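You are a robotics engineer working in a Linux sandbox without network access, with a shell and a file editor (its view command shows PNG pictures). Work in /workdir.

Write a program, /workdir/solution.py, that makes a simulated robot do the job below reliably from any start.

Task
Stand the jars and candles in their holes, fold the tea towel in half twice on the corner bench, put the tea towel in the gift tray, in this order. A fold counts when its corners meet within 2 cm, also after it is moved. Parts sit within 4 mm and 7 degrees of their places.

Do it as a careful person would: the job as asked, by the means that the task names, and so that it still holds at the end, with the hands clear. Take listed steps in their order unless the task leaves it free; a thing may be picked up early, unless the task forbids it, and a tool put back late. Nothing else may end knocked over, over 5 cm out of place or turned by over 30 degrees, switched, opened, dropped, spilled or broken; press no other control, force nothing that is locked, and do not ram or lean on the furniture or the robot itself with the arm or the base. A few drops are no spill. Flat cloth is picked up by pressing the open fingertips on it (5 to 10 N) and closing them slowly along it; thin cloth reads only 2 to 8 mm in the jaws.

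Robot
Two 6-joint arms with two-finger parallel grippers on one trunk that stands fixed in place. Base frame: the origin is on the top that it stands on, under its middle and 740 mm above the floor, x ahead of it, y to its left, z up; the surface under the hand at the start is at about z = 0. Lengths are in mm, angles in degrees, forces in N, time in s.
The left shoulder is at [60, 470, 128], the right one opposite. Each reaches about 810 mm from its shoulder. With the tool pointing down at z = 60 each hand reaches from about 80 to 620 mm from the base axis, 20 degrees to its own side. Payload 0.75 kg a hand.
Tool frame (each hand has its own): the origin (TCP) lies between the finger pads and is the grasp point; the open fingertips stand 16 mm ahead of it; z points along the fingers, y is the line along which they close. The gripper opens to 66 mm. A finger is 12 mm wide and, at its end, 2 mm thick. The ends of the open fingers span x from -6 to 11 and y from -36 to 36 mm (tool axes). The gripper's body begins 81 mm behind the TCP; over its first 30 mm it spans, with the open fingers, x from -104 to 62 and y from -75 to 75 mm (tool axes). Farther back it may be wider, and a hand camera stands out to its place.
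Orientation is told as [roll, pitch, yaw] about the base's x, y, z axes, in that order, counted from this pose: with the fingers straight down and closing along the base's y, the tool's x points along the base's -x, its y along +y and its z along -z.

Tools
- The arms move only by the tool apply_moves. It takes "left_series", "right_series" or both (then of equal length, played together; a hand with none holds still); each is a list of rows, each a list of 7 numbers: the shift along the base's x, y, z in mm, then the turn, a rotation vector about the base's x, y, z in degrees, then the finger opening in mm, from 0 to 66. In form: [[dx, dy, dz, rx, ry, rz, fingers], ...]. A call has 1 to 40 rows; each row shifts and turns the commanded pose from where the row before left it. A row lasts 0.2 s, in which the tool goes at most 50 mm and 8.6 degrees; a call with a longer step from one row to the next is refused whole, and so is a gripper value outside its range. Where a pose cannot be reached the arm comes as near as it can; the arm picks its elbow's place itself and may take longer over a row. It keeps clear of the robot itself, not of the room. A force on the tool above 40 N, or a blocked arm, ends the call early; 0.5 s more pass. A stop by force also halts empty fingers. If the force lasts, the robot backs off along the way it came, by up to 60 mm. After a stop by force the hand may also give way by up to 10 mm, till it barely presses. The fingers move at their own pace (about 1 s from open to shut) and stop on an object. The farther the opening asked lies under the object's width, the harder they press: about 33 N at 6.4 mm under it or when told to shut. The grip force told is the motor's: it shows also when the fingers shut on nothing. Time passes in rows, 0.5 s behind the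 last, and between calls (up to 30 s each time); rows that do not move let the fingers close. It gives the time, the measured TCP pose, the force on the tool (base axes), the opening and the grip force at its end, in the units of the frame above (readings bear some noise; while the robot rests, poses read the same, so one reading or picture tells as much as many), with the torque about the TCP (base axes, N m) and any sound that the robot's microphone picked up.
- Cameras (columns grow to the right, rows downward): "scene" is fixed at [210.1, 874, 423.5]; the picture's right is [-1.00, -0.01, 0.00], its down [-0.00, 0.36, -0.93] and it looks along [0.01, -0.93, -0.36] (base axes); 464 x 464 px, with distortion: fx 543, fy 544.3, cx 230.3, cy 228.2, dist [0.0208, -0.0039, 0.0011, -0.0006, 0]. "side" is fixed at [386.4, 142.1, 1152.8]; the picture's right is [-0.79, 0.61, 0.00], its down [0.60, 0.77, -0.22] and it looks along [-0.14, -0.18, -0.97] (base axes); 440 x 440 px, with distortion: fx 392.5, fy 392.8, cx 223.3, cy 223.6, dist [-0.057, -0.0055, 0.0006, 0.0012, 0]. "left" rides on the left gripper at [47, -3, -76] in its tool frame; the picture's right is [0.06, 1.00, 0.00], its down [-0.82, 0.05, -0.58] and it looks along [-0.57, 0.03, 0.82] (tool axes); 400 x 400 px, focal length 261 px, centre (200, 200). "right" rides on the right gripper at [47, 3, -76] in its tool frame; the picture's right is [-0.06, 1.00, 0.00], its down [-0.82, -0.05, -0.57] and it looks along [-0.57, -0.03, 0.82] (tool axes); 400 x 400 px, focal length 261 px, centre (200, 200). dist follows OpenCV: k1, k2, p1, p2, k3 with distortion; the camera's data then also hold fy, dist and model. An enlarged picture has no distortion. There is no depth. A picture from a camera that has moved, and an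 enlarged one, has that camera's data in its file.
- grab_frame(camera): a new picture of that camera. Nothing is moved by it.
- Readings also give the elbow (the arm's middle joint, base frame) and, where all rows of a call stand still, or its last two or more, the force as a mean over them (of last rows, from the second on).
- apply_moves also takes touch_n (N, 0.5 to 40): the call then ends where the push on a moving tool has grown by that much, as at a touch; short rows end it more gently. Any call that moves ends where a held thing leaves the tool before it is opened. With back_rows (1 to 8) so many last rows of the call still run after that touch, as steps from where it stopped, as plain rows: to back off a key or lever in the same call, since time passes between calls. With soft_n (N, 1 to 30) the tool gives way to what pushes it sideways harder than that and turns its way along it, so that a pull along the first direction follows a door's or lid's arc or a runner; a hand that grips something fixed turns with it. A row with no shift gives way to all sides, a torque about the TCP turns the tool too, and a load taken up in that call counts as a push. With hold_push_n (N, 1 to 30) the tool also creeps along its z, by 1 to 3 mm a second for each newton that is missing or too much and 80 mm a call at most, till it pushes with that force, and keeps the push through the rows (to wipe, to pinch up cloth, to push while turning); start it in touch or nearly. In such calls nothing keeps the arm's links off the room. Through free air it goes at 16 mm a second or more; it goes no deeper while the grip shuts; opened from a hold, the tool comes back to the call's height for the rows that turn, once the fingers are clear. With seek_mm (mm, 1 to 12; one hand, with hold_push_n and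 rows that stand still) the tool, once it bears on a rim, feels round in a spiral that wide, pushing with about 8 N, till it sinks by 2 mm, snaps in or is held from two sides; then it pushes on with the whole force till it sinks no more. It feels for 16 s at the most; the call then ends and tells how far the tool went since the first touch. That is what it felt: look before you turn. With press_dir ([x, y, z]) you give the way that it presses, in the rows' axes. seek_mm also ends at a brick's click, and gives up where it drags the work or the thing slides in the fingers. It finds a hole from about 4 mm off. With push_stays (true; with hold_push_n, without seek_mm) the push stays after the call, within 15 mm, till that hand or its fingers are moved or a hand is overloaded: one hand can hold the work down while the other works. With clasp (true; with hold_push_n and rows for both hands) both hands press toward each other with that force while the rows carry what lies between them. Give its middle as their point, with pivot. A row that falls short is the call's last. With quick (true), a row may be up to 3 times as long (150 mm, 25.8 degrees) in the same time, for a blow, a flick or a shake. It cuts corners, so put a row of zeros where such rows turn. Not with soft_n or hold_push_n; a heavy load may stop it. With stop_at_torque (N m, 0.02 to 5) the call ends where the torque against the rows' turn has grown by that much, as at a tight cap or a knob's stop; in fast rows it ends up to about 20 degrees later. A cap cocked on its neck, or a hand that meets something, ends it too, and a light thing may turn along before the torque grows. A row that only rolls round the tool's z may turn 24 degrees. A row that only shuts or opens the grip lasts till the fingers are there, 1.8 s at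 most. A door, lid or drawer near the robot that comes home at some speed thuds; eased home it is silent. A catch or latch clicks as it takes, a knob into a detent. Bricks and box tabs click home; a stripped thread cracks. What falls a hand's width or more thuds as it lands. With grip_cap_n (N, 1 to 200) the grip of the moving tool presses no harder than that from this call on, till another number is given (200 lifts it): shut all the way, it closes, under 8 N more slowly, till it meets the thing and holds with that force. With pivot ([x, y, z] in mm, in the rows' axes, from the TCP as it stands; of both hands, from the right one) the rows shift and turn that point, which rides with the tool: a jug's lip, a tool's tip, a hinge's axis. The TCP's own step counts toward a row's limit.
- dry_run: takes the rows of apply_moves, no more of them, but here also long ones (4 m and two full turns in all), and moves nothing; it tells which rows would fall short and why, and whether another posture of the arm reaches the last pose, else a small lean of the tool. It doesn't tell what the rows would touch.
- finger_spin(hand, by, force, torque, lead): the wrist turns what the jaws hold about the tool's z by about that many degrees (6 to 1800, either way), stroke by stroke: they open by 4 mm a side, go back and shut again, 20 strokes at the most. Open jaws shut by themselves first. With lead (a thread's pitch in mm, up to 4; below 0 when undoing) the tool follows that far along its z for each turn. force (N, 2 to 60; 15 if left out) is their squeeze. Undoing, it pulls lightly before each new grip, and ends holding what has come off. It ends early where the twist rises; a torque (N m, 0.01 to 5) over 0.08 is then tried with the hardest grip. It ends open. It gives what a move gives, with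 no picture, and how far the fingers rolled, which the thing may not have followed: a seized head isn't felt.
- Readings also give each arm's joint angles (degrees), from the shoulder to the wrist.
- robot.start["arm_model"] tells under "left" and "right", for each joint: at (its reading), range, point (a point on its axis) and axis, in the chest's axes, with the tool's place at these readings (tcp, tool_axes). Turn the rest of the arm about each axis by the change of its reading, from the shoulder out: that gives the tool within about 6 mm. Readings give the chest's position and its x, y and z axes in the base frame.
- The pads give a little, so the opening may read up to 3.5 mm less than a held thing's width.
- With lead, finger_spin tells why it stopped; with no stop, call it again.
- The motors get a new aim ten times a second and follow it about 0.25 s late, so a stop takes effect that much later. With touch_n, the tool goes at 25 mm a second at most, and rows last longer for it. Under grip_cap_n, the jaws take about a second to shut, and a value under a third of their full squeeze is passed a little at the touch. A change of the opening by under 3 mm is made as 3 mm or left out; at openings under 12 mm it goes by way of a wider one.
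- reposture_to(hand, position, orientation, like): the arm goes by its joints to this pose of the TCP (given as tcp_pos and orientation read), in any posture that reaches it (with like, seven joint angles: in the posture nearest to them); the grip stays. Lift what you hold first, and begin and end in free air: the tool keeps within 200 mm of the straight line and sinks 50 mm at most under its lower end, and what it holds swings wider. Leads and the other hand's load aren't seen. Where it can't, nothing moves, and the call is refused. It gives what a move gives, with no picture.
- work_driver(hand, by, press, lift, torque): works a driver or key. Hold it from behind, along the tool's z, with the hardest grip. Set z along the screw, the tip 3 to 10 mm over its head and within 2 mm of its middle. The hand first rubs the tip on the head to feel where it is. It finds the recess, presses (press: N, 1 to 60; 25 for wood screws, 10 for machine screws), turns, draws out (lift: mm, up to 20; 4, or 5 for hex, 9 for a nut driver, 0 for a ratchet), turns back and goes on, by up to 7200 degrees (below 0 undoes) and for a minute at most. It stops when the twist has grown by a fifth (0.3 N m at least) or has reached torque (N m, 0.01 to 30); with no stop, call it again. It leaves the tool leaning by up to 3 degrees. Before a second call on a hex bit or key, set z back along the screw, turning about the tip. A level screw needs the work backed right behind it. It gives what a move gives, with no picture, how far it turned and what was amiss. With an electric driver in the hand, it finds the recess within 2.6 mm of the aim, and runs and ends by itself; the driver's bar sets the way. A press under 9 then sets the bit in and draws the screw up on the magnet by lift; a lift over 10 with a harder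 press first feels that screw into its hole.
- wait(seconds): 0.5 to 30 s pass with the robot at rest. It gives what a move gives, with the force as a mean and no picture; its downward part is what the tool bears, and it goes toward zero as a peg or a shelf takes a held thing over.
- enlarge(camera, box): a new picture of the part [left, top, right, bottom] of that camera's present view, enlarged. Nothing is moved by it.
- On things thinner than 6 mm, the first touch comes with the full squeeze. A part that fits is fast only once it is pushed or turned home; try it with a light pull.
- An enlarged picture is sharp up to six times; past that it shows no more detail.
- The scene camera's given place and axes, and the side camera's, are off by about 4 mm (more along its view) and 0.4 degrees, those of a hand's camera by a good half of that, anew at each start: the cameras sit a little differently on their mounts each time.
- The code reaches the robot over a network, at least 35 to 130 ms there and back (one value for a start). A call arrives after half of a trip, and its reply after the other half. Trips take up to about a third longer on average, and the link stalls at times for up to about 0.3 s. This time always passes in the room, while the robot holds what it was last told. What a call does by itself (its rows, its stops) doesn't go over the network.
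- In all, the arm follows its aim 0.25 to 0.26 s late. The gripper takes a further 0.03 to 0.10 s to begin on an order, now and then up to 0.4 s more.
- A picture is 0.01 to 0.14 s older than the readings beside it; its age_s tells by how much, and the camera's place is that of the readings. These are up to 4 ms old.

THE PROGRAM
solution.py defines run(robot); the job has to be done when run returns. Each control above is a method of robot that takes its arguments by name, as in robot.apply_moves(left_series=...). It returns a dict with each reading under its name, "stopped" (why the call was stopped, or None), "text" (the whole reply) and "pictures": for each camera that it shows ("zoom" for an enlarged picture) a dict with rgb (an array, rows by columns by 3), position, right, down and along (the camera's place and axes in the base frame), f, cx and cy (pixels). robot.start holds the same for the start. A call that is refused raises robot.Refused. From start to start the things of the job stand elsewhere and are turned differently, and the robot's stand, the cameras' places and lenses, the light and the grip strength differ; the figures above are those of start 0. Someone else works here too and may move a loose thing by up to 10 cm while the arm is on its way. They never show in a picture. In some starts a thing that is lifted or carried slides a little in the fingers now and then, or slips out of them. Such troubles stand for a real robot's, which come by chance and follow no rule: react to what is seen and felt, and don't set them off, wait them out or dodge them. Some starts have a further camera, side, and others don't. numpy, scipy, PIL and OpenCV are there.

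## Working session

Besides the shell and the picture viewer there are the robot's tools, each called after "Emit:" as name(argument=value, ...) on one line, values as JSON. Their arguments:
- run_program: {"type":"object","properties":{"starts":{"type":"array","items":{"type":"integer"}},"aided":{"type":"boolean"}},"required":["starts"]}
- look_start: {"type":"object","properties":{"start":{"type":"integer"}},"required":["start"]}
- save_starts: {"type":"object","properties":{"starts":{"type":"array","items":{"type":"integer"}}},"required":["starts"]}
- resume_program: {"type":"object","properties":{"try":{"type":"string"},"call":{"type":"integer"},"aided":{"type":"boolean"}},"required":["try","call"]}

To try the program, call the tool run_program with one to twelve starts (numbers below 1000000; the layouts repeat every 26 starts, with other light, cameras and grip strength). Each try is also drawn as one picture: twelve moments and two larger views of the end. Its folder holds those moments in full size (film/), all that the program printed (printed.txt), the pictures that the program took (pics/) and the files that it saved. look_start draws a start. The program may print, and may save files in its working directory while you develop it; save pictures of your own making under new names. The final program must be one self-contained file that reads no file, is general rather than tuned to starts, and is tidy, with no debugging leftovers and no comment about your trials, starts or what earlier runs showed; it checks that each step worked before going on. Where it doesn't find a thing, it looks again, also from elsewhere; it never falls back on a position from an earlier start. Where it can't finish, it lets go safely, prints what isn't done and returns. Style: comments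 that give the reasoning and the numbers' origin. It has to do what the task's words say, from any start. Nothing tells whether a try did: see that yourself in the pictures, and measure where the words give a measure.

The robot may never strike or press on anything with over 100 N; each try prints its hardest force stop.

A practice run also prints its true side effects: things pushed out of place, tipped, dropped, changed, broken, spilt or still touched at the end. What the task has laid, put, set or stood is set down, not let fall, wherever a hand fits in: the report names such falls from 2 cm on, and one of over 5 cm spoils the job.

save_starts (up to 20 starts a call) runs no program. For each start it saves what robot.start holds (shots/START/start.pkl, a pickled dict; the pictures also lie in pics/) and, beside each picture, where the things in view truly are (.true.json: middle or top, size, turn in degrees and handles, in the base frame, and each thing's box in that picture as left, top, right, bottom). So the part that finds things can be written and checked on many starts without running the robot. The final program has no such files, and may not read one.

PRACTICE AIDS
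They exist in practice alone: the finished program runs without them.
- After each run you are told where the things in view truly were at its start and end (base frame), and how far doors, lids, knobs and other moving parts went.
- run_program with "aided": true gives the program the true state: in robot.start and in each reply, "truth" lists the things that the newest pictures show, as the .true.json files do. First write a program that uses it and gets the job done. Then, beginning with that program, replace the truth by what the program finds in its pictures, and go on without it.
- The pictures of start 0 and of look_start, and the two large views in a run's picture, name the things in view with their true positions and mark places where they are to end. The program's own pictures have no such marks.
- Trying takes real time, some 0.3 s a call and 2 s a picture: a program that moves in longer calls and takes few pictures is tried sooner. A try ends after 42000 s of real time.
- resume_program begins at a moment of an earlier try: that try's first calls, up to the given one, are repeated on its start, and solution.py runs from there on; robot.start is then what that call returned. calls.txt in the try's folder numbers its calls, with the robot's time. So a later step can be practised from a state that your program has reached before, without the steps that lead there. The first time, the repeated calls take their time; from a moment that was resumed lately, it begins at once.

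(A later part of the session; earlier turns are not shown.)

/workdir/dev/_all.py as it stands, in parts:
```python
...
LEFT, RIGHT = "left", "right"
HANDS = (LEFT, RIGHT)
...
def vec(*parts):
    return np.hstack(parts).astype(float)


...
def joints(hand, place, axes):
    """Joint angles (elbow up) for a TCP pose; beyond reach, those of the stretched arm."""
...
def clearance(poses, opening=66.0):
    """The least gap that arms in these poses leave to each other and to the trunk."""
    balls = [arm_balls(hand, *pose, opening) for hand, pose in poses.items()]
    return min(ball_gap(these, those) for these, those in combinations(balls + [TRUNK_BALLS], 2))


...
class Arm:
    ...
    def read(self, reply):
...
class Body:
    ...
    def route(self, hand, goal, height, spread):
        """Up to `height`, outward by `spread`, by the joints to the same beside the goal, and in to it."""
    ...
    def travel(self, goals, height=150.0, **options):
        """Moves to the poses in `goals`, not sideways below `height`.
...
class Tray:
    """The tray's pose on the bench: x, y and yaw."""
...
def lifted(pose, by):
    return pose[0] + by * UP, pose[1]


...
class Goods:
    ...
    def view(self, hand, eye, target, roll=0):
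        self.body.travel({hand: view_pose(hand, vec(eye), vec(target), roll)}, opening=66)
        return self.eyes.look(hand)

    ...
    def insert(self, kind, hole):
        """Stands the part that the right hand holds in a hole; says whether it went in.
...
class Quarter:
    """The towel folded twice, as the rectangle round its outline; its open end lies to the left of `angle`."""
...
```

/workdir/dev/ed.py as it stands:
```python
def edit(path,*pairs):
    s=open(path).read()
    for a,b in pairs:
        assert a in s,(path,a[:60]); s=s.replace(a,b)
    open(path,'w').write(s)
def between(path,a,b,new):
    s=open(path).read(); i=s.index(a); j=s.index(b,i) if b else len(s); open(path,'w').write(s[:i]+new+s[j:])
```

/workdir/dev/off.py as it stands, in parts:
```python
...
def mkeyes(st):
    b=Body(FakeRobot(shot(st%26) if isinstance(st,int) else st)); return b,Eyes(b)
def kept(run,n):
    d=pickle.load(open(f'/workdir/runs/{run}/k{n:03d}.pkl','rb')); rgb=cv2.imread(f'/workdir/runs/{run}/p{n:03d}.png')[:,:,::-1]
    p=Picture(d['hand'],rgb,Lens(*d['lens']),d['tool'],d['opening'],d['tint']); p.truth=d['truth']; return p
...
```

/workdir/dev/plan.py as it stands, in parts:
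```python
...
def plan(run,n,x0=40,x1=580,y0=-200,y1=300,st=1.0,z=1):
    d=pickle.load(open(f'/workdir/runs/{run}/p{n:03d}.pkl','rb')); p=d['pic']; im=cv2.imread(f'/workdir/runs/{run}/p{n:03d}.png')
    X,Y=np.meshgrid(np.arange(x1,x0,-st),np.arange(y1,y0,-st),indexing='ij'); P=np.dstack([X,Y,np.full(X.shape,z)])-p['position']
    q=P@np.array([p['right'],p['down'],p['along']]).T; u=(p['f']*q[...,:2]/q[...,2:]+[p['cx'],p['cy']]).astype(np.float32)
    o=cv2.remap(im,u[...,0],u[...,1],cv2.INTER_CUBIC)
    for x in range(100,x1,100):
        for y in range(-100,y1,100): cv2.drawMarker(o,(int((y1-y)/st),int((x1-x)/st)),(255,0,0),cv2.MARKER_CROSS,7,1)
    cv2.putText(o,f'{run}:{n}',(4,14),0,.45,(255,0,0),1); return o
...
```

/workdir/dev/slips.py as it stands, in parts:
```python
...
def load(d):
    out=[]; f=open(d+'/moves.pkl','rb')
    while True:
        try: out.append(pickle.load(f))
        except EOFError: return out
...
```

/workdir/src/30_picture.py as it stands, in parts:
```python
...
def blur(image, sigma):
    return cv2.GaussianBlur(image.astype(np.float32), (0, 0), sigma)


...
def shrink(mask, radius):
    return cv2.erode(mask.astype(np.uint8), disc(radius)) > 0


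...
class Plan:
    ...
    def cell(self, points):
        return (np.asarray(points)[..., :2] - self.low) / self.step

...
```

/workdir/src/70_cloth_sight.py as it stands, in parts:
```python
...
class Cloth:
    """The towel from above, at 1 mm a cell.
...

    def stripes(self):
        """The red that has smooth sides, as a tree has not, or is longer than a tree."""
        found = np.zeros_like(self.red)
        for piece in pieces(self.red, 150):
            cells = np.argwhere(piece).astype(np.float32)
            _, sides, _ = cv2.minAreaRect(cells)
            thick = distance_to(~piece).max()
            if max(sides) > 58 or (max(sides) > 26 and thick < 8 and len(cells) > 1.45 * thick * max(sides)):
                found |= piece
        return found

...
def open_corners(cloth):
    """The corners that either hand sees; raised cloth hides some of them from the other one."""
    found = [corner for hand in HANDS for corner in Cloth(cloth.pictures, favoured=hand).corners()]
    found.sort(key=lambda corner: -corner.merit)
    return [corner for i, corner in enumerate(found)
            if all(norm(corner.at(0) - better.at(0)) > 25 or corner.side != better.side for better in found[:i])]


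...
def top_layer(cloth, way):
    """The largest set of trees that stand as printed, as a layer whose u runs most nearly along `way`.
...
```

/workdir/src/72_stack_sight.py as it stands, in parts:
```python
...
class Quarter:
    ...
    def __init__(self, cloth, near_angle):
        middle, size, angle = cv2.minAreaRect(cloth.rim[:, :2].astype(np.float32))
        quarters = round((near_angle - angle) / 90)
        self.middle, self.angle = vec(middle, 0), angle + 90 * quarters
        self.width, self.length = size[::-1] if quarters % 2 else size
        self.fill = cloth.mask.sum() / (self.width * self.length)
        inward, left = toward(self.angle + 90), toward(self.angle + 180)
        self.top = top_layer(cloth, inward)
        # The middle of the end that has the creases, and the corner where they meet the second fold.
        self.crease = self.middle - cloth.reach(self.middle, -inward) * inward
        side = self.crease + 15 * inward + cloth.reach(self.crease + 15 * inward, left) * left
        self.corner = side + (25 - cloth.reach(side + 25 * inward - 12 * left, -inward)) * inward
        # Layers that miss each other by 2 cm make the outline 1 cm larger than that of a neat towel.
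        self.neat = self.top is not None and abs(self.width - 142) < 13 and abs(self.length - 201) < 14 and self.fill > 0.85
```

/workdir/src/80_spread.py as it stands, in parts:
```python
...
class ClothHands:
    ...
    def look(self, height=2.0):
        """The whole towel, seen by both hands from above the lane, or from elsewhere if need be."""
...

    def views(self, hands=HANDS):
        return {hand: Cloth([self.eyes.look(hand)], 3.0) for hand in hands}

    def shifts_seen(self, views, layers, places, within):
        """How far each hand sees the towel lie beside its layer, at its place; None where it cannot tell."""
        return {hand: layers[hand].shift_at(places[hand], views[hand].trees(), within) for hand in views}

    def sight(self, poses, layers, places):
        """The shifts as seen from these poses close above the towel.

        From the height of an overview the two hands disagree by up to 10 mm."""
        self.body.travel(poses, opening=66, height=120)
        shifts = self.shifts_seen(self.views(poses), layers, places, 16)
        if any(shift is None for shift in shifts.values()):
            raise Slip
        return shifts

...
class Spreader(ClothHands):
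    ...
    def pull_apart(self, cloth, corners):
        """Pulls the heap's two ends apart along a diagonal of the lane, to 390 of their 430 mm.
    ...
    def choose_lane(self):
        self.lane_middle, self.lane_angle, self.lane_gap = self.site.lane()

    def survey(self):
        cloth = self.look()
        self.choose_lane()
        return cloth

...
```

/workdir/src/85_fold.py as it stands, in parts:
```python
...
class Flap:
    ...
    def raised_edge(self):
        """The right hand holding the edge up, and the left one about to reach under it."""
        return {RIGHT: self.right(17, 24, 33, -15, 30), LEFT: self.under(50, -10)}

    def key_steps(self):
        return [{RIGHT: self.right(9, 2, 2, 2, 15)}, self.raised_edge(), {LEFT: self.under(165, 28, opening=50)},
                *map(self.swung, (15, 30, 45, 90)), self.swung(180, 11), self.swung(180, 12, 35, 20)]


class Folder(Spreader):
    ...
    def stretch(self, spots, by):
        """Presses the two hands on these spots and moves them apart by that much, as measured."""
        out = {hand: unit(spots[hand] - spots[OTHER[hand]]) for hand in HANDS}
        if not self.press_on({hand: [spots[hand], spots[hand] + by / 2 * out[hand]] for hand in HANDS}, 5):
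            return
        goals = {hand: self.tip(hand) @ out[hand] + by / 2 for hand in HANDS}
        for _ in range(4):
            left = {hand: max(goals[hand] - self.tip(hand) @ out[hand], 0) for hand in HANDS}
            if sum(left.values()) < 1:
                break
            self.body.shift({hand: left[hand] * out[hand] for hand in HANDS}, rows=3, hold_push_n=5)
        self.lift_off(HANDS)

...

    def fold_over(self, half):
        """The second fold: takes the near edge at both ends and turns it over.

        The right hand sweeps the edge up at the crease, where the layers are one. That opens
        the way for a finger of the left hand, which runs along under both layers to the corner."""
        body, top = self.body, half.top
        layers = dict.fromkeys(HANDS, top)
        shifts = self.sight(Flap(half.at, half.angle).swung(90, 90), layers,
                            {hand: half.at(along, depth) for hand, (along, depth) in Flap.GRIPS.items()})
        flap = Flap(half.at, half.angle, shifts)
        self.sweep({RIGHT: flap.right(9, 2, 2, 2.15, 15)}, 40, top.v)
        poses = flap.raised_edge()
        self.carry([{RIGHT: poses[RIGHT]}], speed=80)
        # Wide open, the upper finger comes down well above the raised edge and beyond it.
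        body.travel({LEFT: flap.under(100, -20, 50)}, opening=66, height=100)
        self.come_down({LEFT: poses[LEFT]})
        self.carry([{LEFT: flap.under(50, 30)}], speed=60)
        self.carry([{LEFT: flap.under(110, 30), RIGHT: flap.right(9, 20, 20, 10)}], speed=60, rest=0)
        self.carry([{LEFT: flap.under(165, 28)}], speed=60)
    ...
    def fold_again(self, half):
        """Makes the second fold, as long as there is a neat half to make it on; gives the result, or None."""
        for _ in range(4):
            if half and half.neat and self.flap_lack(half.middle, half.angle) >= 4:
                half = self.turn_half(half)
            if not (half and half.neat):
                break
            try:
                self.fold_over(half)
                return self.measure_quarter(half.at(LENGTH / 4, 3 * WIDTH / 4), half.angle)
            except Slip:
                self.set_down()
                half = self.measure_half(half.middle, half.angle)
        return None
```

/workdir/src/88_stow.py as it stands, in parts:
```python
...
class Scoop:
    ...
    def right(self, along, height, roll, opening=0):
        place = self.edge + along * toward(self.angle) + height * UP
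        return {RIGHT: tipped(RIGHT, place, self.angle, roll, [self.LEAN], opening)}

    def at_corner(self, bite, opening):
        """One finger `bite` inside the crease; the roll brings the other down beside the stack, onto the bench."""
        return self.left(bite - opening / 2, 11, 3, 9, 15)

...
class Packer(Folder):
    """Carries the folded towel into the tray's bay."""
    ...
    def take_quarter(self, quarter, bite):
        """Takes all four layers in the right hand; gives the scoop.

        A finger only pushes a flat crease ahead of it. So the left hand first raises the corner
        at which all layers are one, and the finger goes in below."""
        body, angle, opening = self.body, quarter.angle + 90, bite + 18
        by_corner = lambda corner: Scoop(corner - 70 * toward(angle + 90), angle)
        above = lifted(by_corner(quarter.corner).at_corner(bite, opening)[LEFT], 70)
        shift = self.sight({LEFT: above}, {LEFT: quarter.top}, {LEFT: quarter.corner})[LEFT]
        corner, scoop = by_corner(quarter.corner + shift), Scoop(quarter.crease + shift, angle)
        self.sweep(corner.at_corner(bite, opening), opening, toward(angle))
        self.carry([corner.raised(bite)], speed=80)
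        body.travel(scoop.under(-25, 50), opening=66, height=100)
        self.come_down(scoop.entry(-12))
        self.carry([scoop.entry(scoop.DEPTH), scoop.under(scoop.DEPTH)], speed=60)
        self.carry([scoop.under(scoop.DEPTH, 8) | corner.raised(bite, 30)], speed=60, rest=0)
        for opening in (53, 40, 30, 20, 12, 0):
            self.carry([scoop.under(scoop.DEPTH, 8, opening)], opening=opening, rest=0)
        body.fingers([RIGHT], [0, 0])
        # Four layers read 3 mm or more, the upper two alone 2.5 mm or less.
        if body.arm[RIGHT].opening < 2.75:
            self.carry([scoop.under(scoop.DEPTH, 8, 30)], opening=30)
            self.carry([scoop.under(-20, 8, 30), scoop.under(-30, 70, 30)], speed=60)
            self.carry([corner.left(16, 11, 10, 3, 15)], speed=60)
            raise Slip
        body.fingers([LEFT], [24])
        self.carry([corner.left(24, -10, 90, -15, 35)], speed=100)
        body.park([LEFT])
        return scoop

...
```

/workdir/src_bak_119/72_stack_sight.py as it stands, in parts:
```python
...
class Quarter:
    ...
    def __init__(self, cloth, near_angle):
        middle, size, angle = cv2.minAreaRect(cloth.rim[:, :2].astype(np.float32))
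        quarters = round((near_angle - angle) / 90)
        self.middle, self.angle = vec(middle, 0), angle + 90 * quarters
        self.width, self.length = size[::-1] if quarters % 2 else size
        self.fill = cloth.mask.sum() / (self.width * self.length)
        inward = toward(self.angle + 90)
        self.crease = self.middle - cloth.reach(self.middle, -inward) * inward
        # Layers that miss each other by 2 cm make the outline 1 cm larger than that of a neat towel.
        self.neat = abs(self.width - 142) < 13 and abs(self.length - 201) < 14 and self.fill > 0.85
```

```bash
cd /workdir && tail -32 runs/146_start75/notes.txt | cut -c1-230; echo; tail -22 runs/146_start74/notes.txt | cut -c1-230; ls runs/146_start74 | head; cat src/75_site.py
```

```text
#464 t880 HALF [129] Half(297,2,0)a-1 n9 miss8 off-2.0 c199/196 (204,140,3) (206,138,14) (204,-132,2) (206,-134,1) gaps [11, 3, 274, 270, 272, 272]
#472 t911 HALF [130] Half(359,22,0)a-89 n9 miss4 off-2.8 c196/197 (482,123,1) (485,119,13) (224,104,2) (225,102,1) gaps [13, 2, 257, 261, 258, 260]
#475 t916 sight [132] -> {l:(1,-1,0), r:(1,0,0)} open (482,123,1) (485,119,13) (224,104,2) (225,102,1) gaps [13, 2, 257, 261, 258, 260]
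#498 t952 sight [134] -> {l:(-2,-3,0), r:(-8,-9,0)} open (485,118,2) (487,114,13) (349,101,131) (347,100,129) gaps [11, 3, 188, 182, 188, 182]
#502 t961 fold_over Half(359,22,0)a-89 n9 miss4 off-2.8 c196/197 -> None open 20.2 20.5
#504 t967 QUARTER [135] ('(419,19,0)', -1, 140, 203, 0.93) (485,118,1) (489,115,11) (492,108,8) (483,107,10) gaps [11, 9, 14, 8, 14, 10]
#510 t985 REACH left  row 1: joint 2 at its end (1 is at the shoulder); short by 14.0 mm and
#512 t994 QUARTER [136] ('(428,17,0)', -78, 140, 207, 0.92) (539,-27,2) (535,-30,12) (526,-35,8) (521,-25,9) gaps [11, 11, 19, 11, 16, 15]
#516 t1001 sight [138] -> {l:None} open (539,-27,2) (535,-30,12) (526,-35,8) (521,-25,9) gaps [11, 11, 19, 11, 16, 15]
#516 t1001 SLIP ['stow', 'take_quarter', 'sight'] 65.9 65.9
#518 t1004 set_down -> None open 43.9 65.9
#520 t1008 QUARTER [139] ('(428,20,0)', -78, 141, 208, 0.92) (539,-27,2) (535,-30,12) (526,-35,8) (521,-25,9) gaps [11, 11, 19, 11, 16, 15]
#524 t1018 sight [141] -> {l:None} open (539,-27,2) (535,-30,12) (526,-35,8) (521,-25,9) gaps [11, 11, 19, 11, 16, 15]
#524 t1018 SLIP ['stow', 'take_quarter', 'sight'] 65.9 65.9
#526 t1021 set_down -> None open 43.9 65.9
#528 t1025 QUARTER [142] ('(428,20,0)', -78, 141, 208, 0.92) (539,-27,2) (535,-30,12) (526,-35,8) (521,-25,9) gaps [11, 11, 19, 11, 16, 15]
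#532 t1035 sight [144] -> {l:None} open (539,-27,2) (535,-30,12) (526,-35,8) (521,-25,9) gaps [11, 11, 19, 11, 16, 15]
#532 t1035 SLIP ['stow', 'take_quarter', 'sight'] 65.9 65.9
#534 t1039 set_down -> None open 43.9 65.9
#536 t1042 QUARTER [145] ('(428,20,0)', -78, 141, 208, 0.92) (539,-27,2) (535,-30,12) (526,-35,8) (521,-25,9) gaps [11, 11, 19, 11, 16, 15]
#540 t1053 sight [147] -> {l:None} open (539,-27,2) (535,-30,12) (526,-35,8) (521,-25,9) gaps [11, 11, 19, 11, 16, 15]
#540 t1053 SLIP ['stow', 'take_quarter', 'sight'] 65.9 65.9
#542 t1056 set_down -> None open 43.9 65.9
#544 t1060 QUARTER [148] ('(428,20,0)', -78, 141, 208, 0.92) (539,-27,2) (535,-30,12) (526,-35,8) (521,-25,9) gaps [11, 11, 19, 11, 16, 15]
#548 t1070 sight [150] -> {l:None} open (539,-27,2) (535,-30,12) (526,-35,8) (521,-25,9) gaps [11, 11, 19, 11, 16, 15]
#548 t1070 SLIP ['stow', 'take_quarter', 'sight'] 65.9 65.9
#550 t1073 set_down -> None open 43.9 65.9
#552 t1077 QUARTER [151] ('(428,20,0)', -78, 141, 209, 0.92) (539,-27,2) (535,-30,12) (526,-35,8) (521,-25,9) gaps [11, 11, 19, 11, 16, 15]
#557 t1084 LOOK [152, 153, 154, 155] (539,-27,2) (535,-30,12) (526,-35,8) (521,-25,9) gaps [11, 11, 19, 11, 16, 15]
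#557 t1084 TROUBLE the arms are in each other's way
#559 t1091 set_down -> None open 43.9 43.9
#560 t1097 END

#423 t752 sight [121] -> {l:(-3,4,0), r:(-0,-2,0)} open (429,140,9) (211,127,1) (235,-144,1) (460,-127,7) gaps [218, 225, 268, 272, 344, 355]
#433 t783 fold_across {l:Layer(225,-6,0)a4.3n7s-1.2, r:Layer(223,-6,0)a4.2n8s-0.8} -> (305,8,0) open 23.8 23.8
#435 t789 HALF [122] Half(304,10,0)a-0 n9 miss6 off-1.0 c198/198 (205,145,4) (203,144,6) (203,-127,3) (205,-129,2) gaps [3, 3, 274, 271, 272, 273]
#443 t826 HALF [123] Half(362,15,0)a-88 n8 miss6 off1.8 c196/198 (479,121,6) (479,122,8) (226,100,2) (226,99,1) gaps [2, 1, 254, 254, 253, 254]
#446 t831 sight [125] -> {l:(-1,2,0), r:(-2,0,0)} open (479,121,6) (479,122,8) (226,100,2) (226,99,1) gaps [2, 1, 254, 254, 253, 254]
#469 t867 sight [127] -> {l:(-3,2,0), r:(-7,-3,0)} open (484,117,3) (484,119,5) (350,89,132) (348,88,131) gaps [2, 2, 189, 187, 188, 187]
#473 t876 fold_over Half(362,15,0)a-88 n8 miss6 off1.8 c196/198 -> None open 20.5 20.5
#475 t882 QUARTER [128] ('(427,18,0)', 1, 141, 208, 0.94) (485,117,4) (486,119,6) (491,104,7) (488,101,9) gaps [3, 4, 17, 15, 14, 18]
#483 t907 QUARTER [129] ('(438,18,0)', -78, 141, 210, 0.94) (545,-28,4) (545,-29,6) (532,-37,8) (530,-33,9) gaps [2, 4, 16, 15, 16, 15]
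#487 t914 sight [131] -> {l:(0,7,0)} open (545,-28,4) (545,-29,6) (532,-37,8) (530,-33,9) gaps [2, 4, 16, 15, 16, 15]
#492 t923 SLIP ['stow', 'take_quarter', 'sweep'] 1.1 65.9
#494 t926 set_down -> None open 43.7 65.9
#496 t929 QUARTER [132] ('(439,18,0)', -78, 142, 210, 0.92) (546,-28,4) (546,-29,6) (534,-37,9) (532,-33,10) gaps [2, 4, 16, 14, 15, 15]
#500 t938 sight [134] -> {l:None} open (546,-28,4) (546,-29,6) (534,-37,9) (532,-33,10) gaps [2, 4, 16, 14, 15, 15]
#500 t938 SLIP ['stow', 'take_quarter', 'sight'] 65.6 65.9
#502 t941 set_down -> None open 43.7 65.9
#504 t944 QUARTER [135] ('(439,18,0)', -78, 142, 210, 0.92) (546,-28,4) (546,-29,6) (534,-37,9) (532,-33,10) gaps [2, 4, 16, 14, 15, 15]
#508 t954 sight [137] -> {l:(-2,-2,0)} open (546,-28,4) (546,-29,6) (534,-37,9) (532,-33,10) gaps [2, 4, 16, 14, 15, 15]
#529 t988 take_quarter Quarter 44 -> Scoop open 24.3 3.0
#536 t1008 QUARTER [138] ('(363,-305,0)', 63, 137, 202, 0.91) (437,-322,7) (391,-401,17) (405,-401,16) (420,-395,8) gaps [91, 18, 74, 14, 85, 30]
#547 t1028 QUARTER [141] ('(369,-246,0)', 63, 137, 201, 0.91) (445,-263,7) (400,-342,16) (413,-343,16) (429,-336,8) gaps [91, 19, 74, 13, 86, 30]
#548 t1030 END
cal.pkl
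calls.txt
film
film.png
k001.pkl
k002.pkl
k003.pkl
k004.pkl
k005.pkl
k006.pkl


# ---------------------------------------------------------------- the room left for the towel

# The board's floor and rim are 6 and 10 mm high; a candle on it or in its hole reaches up to 80 mm.
BOARD_FLOOR, BOARD_TOP, PARTS_TOP = 6.0, 10.0, 80.0


def rectangle(middle, angle, half, count=12):
    return vec(middle[:2], 0) + raised(box_sides(0, vec(half), count)[0] / 0.975, 0) @ turn_z(angle).T


def cheapest(choices, costs, lack):
    """The choice for which cost and `lack` are least together; the latter is slow to work out."""
    best = (np.inf, None)
    for index in np.argsort(costs):
        if costs[index] >= best[0]:
            break
        best = min(best, (costs[index] + lack(choices[index]), choices[index]), key=lambda entry: entry[0])
    return best[1]


class Site:
    """What the towel and the hands have to keep clear of: tray, board, parts, trunk and wall."""

    def __init__(self, eyes):
        self.eyes = eyes
        self.plan = Plan((0, -100), (660, 620), 2.0)
        self.board = np.zeros(self.plan.shape, bool)
        self.from_board = np.full(self.plan.shape, 500.0)
        self.loose_parts = []

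    def notice(self, picture):
        """Marks the board where the picture shows its tan, and clears it where it shows bench or towel."""
        seen = self.plan.draw(picture.lens, shrink(picture.free & (picture.light > 35), 2), BOARD_TOP) > 0.99
        warmth = self.plan.draw(picture.lens, blur(picture.warmth, 1.0), BOARD_TOP)
        yellow = self.plan.draw(picture.lens, picture.yellow, BOARD_TOP)
        tan = seen & (warmth > 0.11) & (yellow > -0.12) & (self.eyes.tray.distance(self.plan.xy) > 150)
        board = self.board & ~(seen & (warmth < 0.07)) | tan
        for piece in pieces(grow(shrink(board, 3), 3), 1000)[:1]:
            hull = cv2.convexHull(border(piece))
            self.board = cv2.fillConvexPoly(np.zeros(self.plan.shape, np.uint8), hull, 1) > 0
            self.from_board = distance_to(self.board) - distance_to(~self.board)
            self.from_board *= self.plan.step

    @property
    def board_edge(self):
        return np.min(self.plan.xy[self.board][:, 1], initial=250.0)

    def board_gap(self, points):
        return sample(self.from_board, self.plan.cell(points), 300.0)

    def gap(self, points):
        """Level distance to the nearest thing. Cloth may brush the board, which is low and empty."""
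        points = np.asarray(points)
        return np.min([self.eyes.tray.distance(points), self.board_gap(points) + 6, WALL_X - points[..., 0],
                       np.linalg.norm(points[..., :2], axis=-1) - 55], axis=0)

    def room(self, hand, pose, opening):
        """The least gap that an arm in this pose leaves to any of these things."""
        balls, tray = arm_balls(hand, *pose, opening), self.eyes.tray
        places, radii = balls[:, :3], balls[:, 3]
        tall = [(tray.to_base(at, 0), PART_RADIUS[kind]) for kind, at in HOLES]
        tall += [(part.middle, part.radius + 5) for part in self.loose_parts]
        prisms = [(np.maximum(tray.distance(places), -tray.distance(places, BAY_MIDDLE, BAY_HALF)), TRAY_TOP),
                  (self.board_gap(places), BOARD_TOP)]
        prisms += [(np.linalg.norm((places - foot)[:, :2], axis=1) - radius, PARTS_TOP) for foot, radius in tall]
        gaps = [np.hypot(np.maximum(beside, 0), np.maximum(places[:, 2] - top, 0)) - radii for beside, top in prisms]
        # The balls behind the fingers are some 15 mm larger than the hand.
        above_bench = (places[:, 2] - radii)[2 * len(FINGER_BALLS):] + 15
        # Where the tray stands farther to the right, so does the wall.
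        wall_y = min(WALL_Y, tray.to_base(TRAY_CORNERS, 0)[:, 1].min() - 20)
        walls = np.minimum(WALL_X - places[:, 0], places[:, 1] - wall_y) - radii
        return min(np.min(gaps), above_bench.min(), walls.min(), ball_gap(balls, TRUNK_BALLS))

    def lack(self, steps, opening):
        """By how many mm or degrees the worst of these sets of poses is out of reach or too near to something."""
        return max(max(2 - joint_margin(hand, *pose), 5 - self.room(hand, pose, opening), 0)
                   + max(8 - clearance(poses, opening), 0) for poses in steps for hand, pose in poses.items())

    def crowding(self, middles, angle, half):
        """How badly a rectangle of cloth at each of these places would run against something."""
        gaps = self.gap(np.asarray(middles)[..., None, :] + rectangle((0, 0), angle, half, 16))
        return np.maximum(14 - gaps.min(-1), 0) ** 2 / 14 + 0.05 * np.maximum(40 - gaps.min(-1), 0)

    def way_for(self, half, start, goal, handles):
        """The least crowded way for a rectangle of cloth between two poses (middle, angle).

        It goes in steps of up to 10 degrees and 30 mm, and keeps its `handles` well within reach."""
        plan = Plan((120, -200), (470, 300), 10.0)
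        turned = wrap(goal[1] - start[1])
        angles = start[1] + turned * vec([0] * 4, np.linspace(0, 1, int(abs(turned) / 10) + 2), [1] * 4)
        effort = 0.15 * (np.mgrid[-3:4, -3:4] ** 2).sum(0)
        totals = [np.linalg.norm(plan.points(0) - start[0], axis=2) ** 2]
        for angle in angles:
            cost = self.crowding(plan.points(0), angle, half)
            for hand, handle in handles.items():
                places = plan.points(0) + turn_z(angle) @ handle
                cost += np.maximum(170 - np.linalg.norm(places, axis=2), 0)
                cost += np.maximum(np.linalg.norm(places - on_bench(SHOULDER[hand]), axis=2) - 590, 0)
            totals.append(cost + ndimage.grey_erosion(totals[-1], structure=-effort, mode="nearest"))
        way = [goal]
        for total, angle in zip(totals[:0:-1], angles[::-1]):
            step = ((plan.points(0) - way[-1][0]) ** 2).sum(2) / plan.step ** 2
            way.append((plan.points(0).reshape(-1, 3)[(total + 0.15 * step + 1e3 * (step > 19)).argmin()], angle))
        return [start] + way[::-1]

    def best_ways(self, ways, opening):
        """Picks from each hand's list of (cost, poses) so that all is within reach and keeps clear.

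        Gives the poses for each hand, and by how many mm or degrees the best choice still falls short."""
        def lack(hand, poses):
            rolls = [joints(hand, *pose)[5] for pose in poses]
            wraps_round = np.abs(np.diff(rolls)).max(initial=0) > 150
            return (max(2 - min(joint_margin(hand, *pose) for pose in poses), 0) + 50 * wraps_round
                    + max(5 - min(self.room(hand, pose, opening) for pose in poses), 0))

        ranked = [sorted(((cost + 10 * (short := lack(hand, poses)), short, poses) for cost, poses in options),
                         key=lambda way: way[0])[:20] for hand, options in ways.items()]
        best = (np.inf, np.inf, None)
        for choice in sorted(product(*ranked), key=lambda choice: sum(way[0] for way in choice)):
            cost, short = (sum(way[i] for way in choice) for i in (0, 1))
            if cost >= best[0]:
                break
            paths = dict(zip(ways, (way[2] for way in choice)))
            close = max(10 - min(clearance(dict(zip(paths, poses)), opening) for poses in zip(*paths.values())), 0)
            best = min(best, (cost + 10 * close, short + close, paths), key=lambda entry: entry[0])
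        return best[2], best[1]

    def lane(self):
        """The middle and heading of the roomiest place for the flat towel that both hands reach, and the gap it leaves."""
        def gap(y, angle):
            return self.gap(rectangle((320, y), angle, (LENGTH / 2, WIDTH / 2), 24)).min()

        def score(place):
            room = gap(*place)
            return min(room, 15) + 0.2 * min(room, 45) - 0.1 * abs(place[0] - 20) - 0.4 * abs(place[1])

        y, angle = max(product(range(-60, 171, 4), range(-12, 13, 2)), key=score)
        return vec(320, y, 0), float(angle), gap(y, angle)
```

```bash
cd /workdir && cat dev/off.py; cat dev/t104.py; cat exp/e7.py; sed -n 1,200p dev/build.py | head -60; grep -n "class Plan" -A42 src/30_picture.py
```

```text
import sys,pickle,glob,json; sys.path.insert(0,'/workdir/dev')
import numpy as np
_src=''.join(open(p).read() for p in sorted(glob.glob('/workdir/src/*.py')))
exec(compile(_src,'/workdir/dev/_all.py','exec')); open('/workdir/dev/_all.py','w').write(_src)
np.set_printoptions(precision=2,suppress=True,linewidth=200)
def ori2R(o): return Rotation.from_euler('xyz',o,degrees=True).as_matrix()@FINGERS_DOWN
def rawpic(h,p,last,rgb=None,tint=None):
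    ax=Rotation.from_matrix(np.array([p['right'],p['down'],p['along']]).T).as_matrix()
    return Picture(h,p['rgb'] if rgb is None else rgb,Lens(vec(p['position']),ax,p['f'],vec(p['cx'],p['cy'])),(vec(last[h+'_tcp_pos']),ori2R(last[h+'_orientation'])),last[h+'_opening'],tint)
def shot(s): return pickle.load(open(f'/workdir/shots/{s}/start.pkl','rb'))
def truth(s): return json.load(open(f'/workdir/shots/{s}/pics/000_scene.true.json'))['things']
class FakeRobot:
    def __init__(s,start): s.start=start
def mkeyes(st):
    b=Body(FakeRobot(shot(st%26) if isinstance(st,int) else st)); return b,Eyes(b)
def kept(run,n):
    d=pickle.load(open(f'/workdir/runs/{run}/k{n:03d}.pkl','rb')); rgb=cv2.imread(f'/workdir/runs/{run}/p{n:03d}.png')[:,:,::-1]
    p=Picture(d['hand'],rgb,Lens(*d['lens']),d['tool'],d['opening'],d['tint']); p.truth=d['truth']; return p
def towel_truth(p): return np.array([t for t in p.truth if t['name']=='tea towel'][0]['own_corners'])
def plan_rgb(p,plan,z=2): return np.clip(plan.draw(p.lens,p.rgb,z),0,255).astype(np.uint8)[:,:,::-1].copy()
def moves(run):
    f=open(f'/workdir/runs/{run}/moves.pkl','rb'); o=[]
    while True:
        try: o.append(pickle.load(f))
        except EOFError: return o
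def jac(h,q):
    fr,el,wr,tcp=links(h,q); s=-SIDE[h]
    ax=[s*fr[0][:,2],fr[1][:,1],fr[2][:,1],s*fr[3][:,2],fr[4][:,1],s*fr[5][:,2]]; pv=[SHOULDER[h]]*2+[el]+[wr]*3
    return np.array([vec(np.cross(a,tcp-p)/1000,a) for a,p in zip(ax,pv)]).T
import sys,re,os; sys.path.insert(0,'/workdir/dev')
from off import *
for d in sorted(sum([glob.glob(f'/workdir/runs/{r}_start*') for r in sys.argv[1:]],[])):
    try: lines=open(d+'/notes.txt').read().split('\n')
    except: continue
    for i,l in enumerate(lines):
        m=re.search(r"QUARTER \[(\d+)\] \('\((-?\d+),(-?\d+),0\)', (-?\d+)",l)
        if m and -110<int(m.group(4))<-30 and int(m.group(3))>-150:
            p=kept(d.split('/')[-1],int(m.group(1))); cloth=Cloth([p],6.0); q=Quarter(cloth,int(m.group(4)))
            print(d.split('/')[-1],l.split()[0],'trees',len(cloth.trees()),q.top and len(q.top.own),(turn_z(-q.angle-90)@(q.corner-q.crease)).round(1)); break
def run(robot):
    begin(robot,'134'); t.has_hung=True
    _,m,a=last_seen('134',{52:391,69:428}[startno()])
    q=t.measure_quarter(m,a); locate_tray(b,e)
    if startno()==52:
        scoop=t.take_quarter(q); bay=t.bay_scoop()
        def peek(p):
            S.zoomat('scene',p,170); note('R',short(t.tip(RIGHT)),truth_line())
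        for st in scoop.lifting():
            t.carry([st],speed=100); peek(q.middle+100*UP)
        steps=bay.laying(); b.travel(steps[0],speed=140,rest=4); p=e.tray.to_base(BAY_MIDDLE,0)+90*UP; peek(p)
        for st in steps[1:]:
            t.carry([st],speed=90); peek(p)
        b.fingers([RIGHT],[24]); t.carry(bay.leaving(),speed=60); t.measure_in_bay()
    else:
        scoop=Scoop(q.crease,q.angle+90); p=scoop.edge+50*toward(scoop.angle+90)+10*UP
        def peek():
            S.zoomat('scene',p,55); S.grab_frame(camera='left')
            note('L',short(turn_z(-scoop.angle)@(t.tip(LEFT)-scoop.edge)),L.opening,truth_line())
        S.zoomat('scene',p,55)
        t.touch_down(scoop.at_corner(),40,6); peek()
        for o in (32,24,16,0):
            b.apply({LEFT:[vec(toward(scoop.angle)*(4 if o else 8),0,0,0,o).tolist()]},hold_push_n=6); peek()
import sys,glob
# build.py [exp.py]: concatenates src parts (+ an experiment / the dev wrapper) into solution.py
parts=sorted(glob.glob('/workdir/src/*.py'))
txt=''.join(open(p).read() for p in parts)
for a in sys.argv[1:]:
    txt+="\n\nimport sys; sys.path.insert(0,'/workdir/dev')\nfrom devlib import *\n"+open(a).read()
if len(sys.argv)>1: txt+='''
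_run=run
def run(robot):
    try: _run(robot)
    except Exception:
        import traceback; open('notes.txt','a').write('CRASH '+traceback.format_exc()[-900:]); print('crash')
'''
open('/workdir/solution.py','w').write(txt)
compile(txt,'solution.py','exec')
63:class Plan:
64-    """A level grid over part of the bench: x runs along its columns, y along its rows."""
65-
66-    def __init__(self, low, high, step):
67-        self.low, self.step = vec(low[:2]), step
68-        self.xy = np.dstack(np.meshgrid(np.arange(low[0], high[0], step), np.arange(low[1], high[1], step)))
69-        self.shape = self.xy.shape[:2]
70-
71-    def points(self, height):
72-        return np.dstack([self.xy, np.full(self.shape, float(height))])
73-
74-    def draw(self, lens, image, height):
75-        """A picture's channel as it would look from above if all lay at that height."""
76-        at = np.nan_to_num(lens.pixels(self.points(height)), nan=-9.0).astype(np.float32)
77-        return cv2.remap(image.astype(np.float32), at[..., 0], at[..., 1], cv2.INTER_LINEAR)
78-
79-    def cell(self, points):
80-        return (np.asarray(points)[..., :2] - self.low) / self.step
81-
82-    def place(self, cells):
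83-        return np.asarray(cells) * self.step + self.low
84-
85-
86-# One finger's outline as the hand camera sees it, in tool axes, with the jaws shut; measured
87-# in pictures: its flank, its end and its inner edge. The hull encloses all of it that shows.
88-FINGER_OUTLINE = np.array([[11.7, 4.0, 4.0], [8.8, 0.2, 16.0], [-1.4, 0.2, 16.0], [-9.0, 2.4, -4.0]])
89-FINGER_HULL = np.array([[10, -0.5, 17], [-2.5, -0.5, 17], [10, 3, 17], [-33, 7, -62], [22, 4, -30],
90-                        [23, 25, -30], [-33, 36, -62]], float)
91-
92-
93-class Picture:
94-    """A hand camera's picture with its true pose and its colours told apart.
95-
96-    Colours are logarithms of channel ratios, counted from the bench's own tint, so that they
97-    depend neither on shade nor on the camera's colour cast. Measured this way, `warmth` (red to
98-    blue) is -0.1 on the towel's white, 0 on the bench, 0.2 on the board and 0.7 on the tray;
99-    `yellow` (green to blue, less red to green) is 0 on all these, 0.5 on wax, over 0.7 on
100-    lids and below -0.5 on red."""
101-
102-    def __init__(self, hand, rgb, lens, tool, opening, tint=None):
103-        self.hand, self.lens, self.tool = hand, lens, tool
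104-        self.rgb = rgb.astype(np.float32)
105-        self.free = ~self.fingers(opening)
```

```bash
cd /workdir && cat > /tmp/e1.py <<'EOF'
import sys; sys.path.insert(0,'/workdir/dev')
from ed import *
edit('/workdir/src/70_cloth_sight.py',
('''    def stripes(self):
''','''    def shift_from(self, earlier, place, within=16):
        """How far the print around that place lies beside where an earlier view has it.

        Unlike the finding of trees, this works on rippled cloth too."""
        def window(mask, half):
            return cv2.getRectSubPix(blur(mask, 1.0), (2 * half + 1,) * 2, tuple(self.plan.cell(place)))

        nearness = np.exp(-(np.mgrid[-100:101, -100:101] ** 2).sum(0) / (2 * 45 ** 2)).astype(np.float32)
        misfit = cv2.matchTemplate(window(earlier.ink, 100 + within), window(self.ink, 100), cv2.TM_SQDIFF,
                                   mask=np.sqrt(nearness) * window(shrink(self.seen, 3), 100))
        return vec(within - vec(cv2.minMaxLoc(misfit)[2]), 0)

    def stripes(self):
'''))
EOF
python3 /tmp/e1.py; grep -n "def blur" -A4 src/30_picture.py
cat > dev/t107.py <<'EOF'
import sys,re,os; sys.path.insert(0,'/workdir/dev')
from off import *
ims=[]
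for d in sorted(sum([glob.glob(f'/workdir/runs/{r}_start*') for r in sys.argv[1:]],[])):
    try: lines=open(d+'/notes.txt').read().split('\n')
    except: continue
    last=None; cnt=0
    for i,l in enumerate(lines):
        m=re.search(r"QUARTER \[(\d+)\] \('\((-?\d+),(-?\d+),0\)', (-?\d+)",l)
        if m: last=m
        s=re.search(r"sight \[(\d+)\] -> \{l:([^ ]*)\} ",l)
        if s and last and cnt<3:
            cnt+=1
            r=d.split('/')[-1]
            p=kept(r,int(last.group(1))); cloth=Cloth([p],6.0); q=Quarter(cloth,int(last.group(4)))
            p2=kept(r,int(s.group(1))); out=[]
            for h in (3.0,6.0):
                c2=Cloth([p2],h); out.append(c2.shift_from(cloth,q.corner)[:2]); del p2.drawn
            print(r,l.split()[0],s.group(2),out)
EOF
python3 dev/t107.py 142 143 144 145 146
```

```text
5:def blur(image, sigma):
6-    return cv2.GaussianBlur(image.astype(np.float32), (0, 0), sigma)
7-
8-
9-def sample(image, pixels, outside=0.0):
142_start69 #4 (11,-2,0) [array([ 9., -4.]), array([ 7., -2.])]
143_start69 #4 (11,-2,0) [array([ 9., -3.]), array([ 7., -1.])]
144_start69 #4 (11,-2,0) [array([ 8., -3.]), array([ 7., -2.])]
145_start69 #4 (11,-2,0) [array([ 9., -3.]), array([ 7., -2.])]
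146_start52 #411 (4,0,0) [array([ 3., -1.]), array([1., 1.])]
146_start61 #497 (6,0,0) [array([ 3., -4.]), array([ 2., -3.])]
146_start62 #453 (5,0,0) [array([ 3., -2.]), array([1., 0.])]
146_start72 #597 (8,-1,0) [array([ 8., -1.]), array([7., 0.])]
146_start73 #500 (-0,-0,0) [array([1., 0.]), array([0., 1.])]
146_start74 #487 (0,7,0) [array([ 0., -2.]), array([-2.,  0.])]
146_start74 #500 None [array([ 0., -3.]), array([-1., -2.])]
146_start74 #508 (-2,-2,0) [array([ 0., -3.]), array([-1., -2.])]
146_start75 #516 None [array([3., 2.]), array([1., 4.])]
146_start75 #524 None [array([2., 0.]), array([1., 1.])]
146_start75 #532 None [array([ 2., -1.]), array([1., 1.])]
146_start77 #521 (3,-1,0) [array([ 2., -4.]), array([ 0., -2.])]
```

```bash
cd /workdir && cat > /tmp/e1.py <<'EOF'
import sys; sys.path.insert(0,'/workdir/dev')
from ed import *
between('/workdir/src/70_cloth_sight.py','    def shift_from(','    def stripes(self):','''    def shift_from(self, earlier, place, within=16):
        """How far the print around that place lies beside where an earlier view has it; None if it does not match.

        Unlike the finding of trees, this works on rippled cloth too."""
        def window(mask, half):
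            return cv2.getRectSubPix(blur(mask, 1.0), (2 * half + 1,) * 2, tuple(self.plan.cell(place)))

        nearness = np.exp(-(np.mgrid[-100:101, -100:101] ** 2).sum(0) / 90 ** 2).astype(np.float32)
        weight, ink = nearness * window(shrink(self.seen, 3), 100), window(self.ink, 100)
        misfit, _, best, _ = cv2.minMaxLoc(cv2.matchTemplate(window(earlier.ink, 100 + within), ink, cv2.TM_SQDIFF, mask=weight))
        print(misfit / ((weight * ink) ** 2).sum())
        return vec(within - vec(best), 0) if misfit < 0.7 * ((weight * ink) ** 2).sum() else None

''')
EOF
python3 /tmp/e1.py; sed -n '/def shift_from/,/def stripes/p' src/70_cloth_sight.py | tail -5
python3 - <<'EOF'
s=open('/workdir/dev/t107.py').read()
s=s.replace("for h in (3.0,6.0):","for h in (3.0,):").replace("[:2]); del p2.drawn","); cloth.ink=np.roll(cloth.ink,(25,20),(0,1)); out.append(c2.shift_from(cloth,q.corner)); cloth.ink=np.roll(cloth.ink,(-55,20),(0,1)); out.append(c2.shift_from(cloth,q.corner))")
open('/workdir/dev/t107.py','w').write(s)
EOF
python3 dev/t107.py 145 146 | paste - - - - | cut -c1-200
```

```text
        misfit, _, best, _ = cv2.minMaxLoc(cv2.matchTemplate(window(earlier.ink, 100 + within), ink, cv2.TM_SQDIFF, mask=weight))
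        print(misfit / ((weight * ink) ** 2).sum())
        return vec(within - vec(best), 0) if misfit < 0.7 * ((weight * ink) ** 2).sum() else None

    def stripes(self):
0.15245984	1.0716573	1.0046977	145_start69 #4 (11,-2,0) [array([ 9., -3.,  0.]), None, None]
0.12742342	1.0519415	1.0270069	146_start52 #411 (4,0,0) [array([ 3., -1.,  0.]), None, None]
0.12657142	1.2675138	1.0377545	146_start61 #497 (6,0,0) [array([ 3., -4.,  0.]), None, None]
0.13106494	1.0466801	1.0385785	146_start62 #453 (5,0,0) [array([ 3., -2.,  0.]), None, None]
0.10793772	0.9363397	0.860742	146_start72 #597 (8,-1,0) [array([ 8., -1.,  0.]), None, None]
0.11075378	0.9526581	1.0176525	146_start73 #500 (-0,-0,0) [array([1., 0., 0.]), None, None]
0.19636562	1.2853405	1.0177609	146_start74 #487 (0,7,0) [array([ 0., -2.,  0.]), None, None]
0.41346428	1.3533087	0.9882751	146_start74 #500 None [array([ 0., -3.,  0.]), None, None]
0.3354221	1.3163407	0.98987013	146_start74 #508 (-2,-2,0) [array([ 0., -3.,  0.]), None, None]
0.24105284	0.881831	1.0343622	146_start75 #516 None [array([3., 2., 0.]), None, None]
0.24016272	1.1376522	1.0321441	146_start75 #524 None [array([2., 0., 0.]), None, None]
0.22135569	1.1302176	1.0426049	146_start75 #532 None [array([ 2., -1.,  0.]), None, None]
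0.11454471	1.2528487	1.0413798	146_start77 #521 (3,-1,0) [array([ 2., -4.,  0.]), None, None]
```

```bash
cd /workdir && cat > /tmp/e1.py <<'EOF'
import sys; sys.path.insert(0,'/workdir/dev')
from ed import *
edit('/workdir/src/70_cloth_sight.py',("        print(misfit / ((weight * ink) ** 2).sum())\n",""),
("        return vec(within - vec(best), 0) if misfit","        # A true match leaves a misfit of 0.1 to 0.4 of the print, a false one 0.85 or more.\n        return vec(within - vec(best), 0) if misfit"))
edit('/workdir/src/72_stack_sight.py',("        self.top = top_layer(cloth, inward)\n",""),
("        self.neat = self.top is not None and abs(self.width","        self.neat = abs(self.width"),
("        self.middle, self.angle = vec(middle, 0), angle + 90 * quarters\n","        self.cloth, self.middle, self.angle = cloth, vec(middle, 0), angle + 90 * quarters\n"))
edit('/workdir/src/88_stow.py',
('''        above = lifted(by_corner(quarter.corner).at_corner(bite, opening)[LEFT], 70)
        shift = self.sight({LEFT: above}, {LEFT: quarter.top}, {LEFT: quarter.corner})[LEFT]
''','''        body.travel({LEFT: lifted(by_corner(quarter.corner).at_corner(bite, opening)[LEFT], 70)}, opening=66, height=120)
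        if (shift := self.view(LEFT).shift_from(quarter.cloth, quarter.corner)) is None:
            raise Slip
'''))
edit('/workdir/src/80_spread.py',
('''    def views(self, hands=HANDS):
        return {hand: Cloth([self.eyes.look(hand)], 3.0) for hand in hands}
''','''    def view(self, hand):
        return Cloth([self.eyes.look(hand)], 3.0)

    def views(self):
        return {hand: self.view(hand) for hand in HANDS}
'''),("self.shifts_seen(self.views(poses), layers","self.shifts_seen(self.views(), layers"))
edit('/workdir/src/85_fold.py',
("    def fold_over(self, half):","    def fold_over(self, half, roll):"),
("flap.right(9, 2, 2, 2.15, 15)}, 40","flap.right(9, 2, 2, roll, 15)}, 40"),
("        for _ in range(4):\n            if half and half.neat and self.flap_lack","        # Two layers call for a roll of 5 degrees in the sweep, but the hand's true roll is only known to 3 or 4.\n        for roll in (5, 8, 3, 10):\n            if half and half.neat and self.flap_lack"),
("                self.fold_over(half)\n","                self.fold_over(half, roll)\n"),
("self.right(9, 2, 2, 2, 15)}, self.raised_edge()","self.right(9, 2, 2, 5, 15)}, self.raised_edge()"))
EOF
python3 /tmp/e1.py; grep -n "self.views(\|\.sight(" src/*.py
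cat > dev/t108.py <<'EOF'
import sys,re,os; sys.path.insert(0,'/workdir/dev')
from off import *
r='146_start75'
pics=[kept(r,n) for n in (152,153,154,155)]
b,e=mkeyes(75)
cal=pickle.load(open(f'/workdir/runs/{r}/cal.pkl','rb')); e.survey.tray=Tray(cal[3])
t=Packer(b,e); t.site.from_board=pickle.load(open(f'/workdir/runs/{r}/site.pkl','rb')); t.site.board=t.site.from_board<0; t.choose_lane()
for p in pics[2:]: b.arm[p.hand].read_place,b.arm[p.hand].read_axes=p.tool
cloth=Cloth(pics); corners=open_corners(cloth); print(cloth.span,len(corners))
def td(poses,*a,**k):
    print({h:(p[0],joints(h,*p)) for h,p in poses.items()},clearance(poses,0))
    goals={hand: lifted(pose, 50) for hand, pose in poses.items()}
    for spread, lift in ((0, 0), (70, 0), (150, 0), (150, 120), (240, 120)):
        paths = {hand: b.route(hand, goal, 120 + lift, spread) for hand, goal in goals.items()}
        print(np.array([clearance(dict(zip(paths, poses)), 40) for poses in zip(*paths.values())]).round())
    raise SystemExit
t.touch_down=td
t.pull_apart(cloth,corners)
EOF
python3 dev/t108.py
```

```text
src/80_spread.py:80:        shifts = self.shifts_seen(self.views(), layers, places, 16)
src/85_fold.py:94:        shifts = self.sight(above, layers, edges)
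src/85_fold.py:183:        shifts = self.sight(Flap(half.at, half.angle).swung(90, 90), layers,
src/85_fold.py:201:        views = self.views()
239.9416595758227 1
{'left': (array([509.2 ,  93.15,  16.  ]), array([39.99, 58.37, 35.12, -0.  , 86.51,  9.99])), 'right': (array([360.88, -42.82,  16.  ]), array([54.84, 40.42, 69.35,  0.  , 70.23, -5.16]))} 20.908904148076175
[ 84.  84.  57.  38.  27.  24.  -3. -27. -36. -21.   5.   8.   6.   6.   7.   7.  21.]
[ 84. 224. 199. 179. 166. 159. 131. 105.  92.  91.  98.  99.  92.  93. 101.   7.  21.]
[ 84. 282. 272. 256. 244. 237. 237. 243. 233. 221. 220. 228. 243. 244. 253.   7.  21.]
[ 84. 282. 275. 260. 251. 247. 250. 259. 265. 255. 253. 261. 276. 287. 294.   7.  21.]
[ 84. 345. 351. 337. 325. 317. 315. 317. 326. 339. 357. 371. 370. 372. 376.   7.  21.]
```

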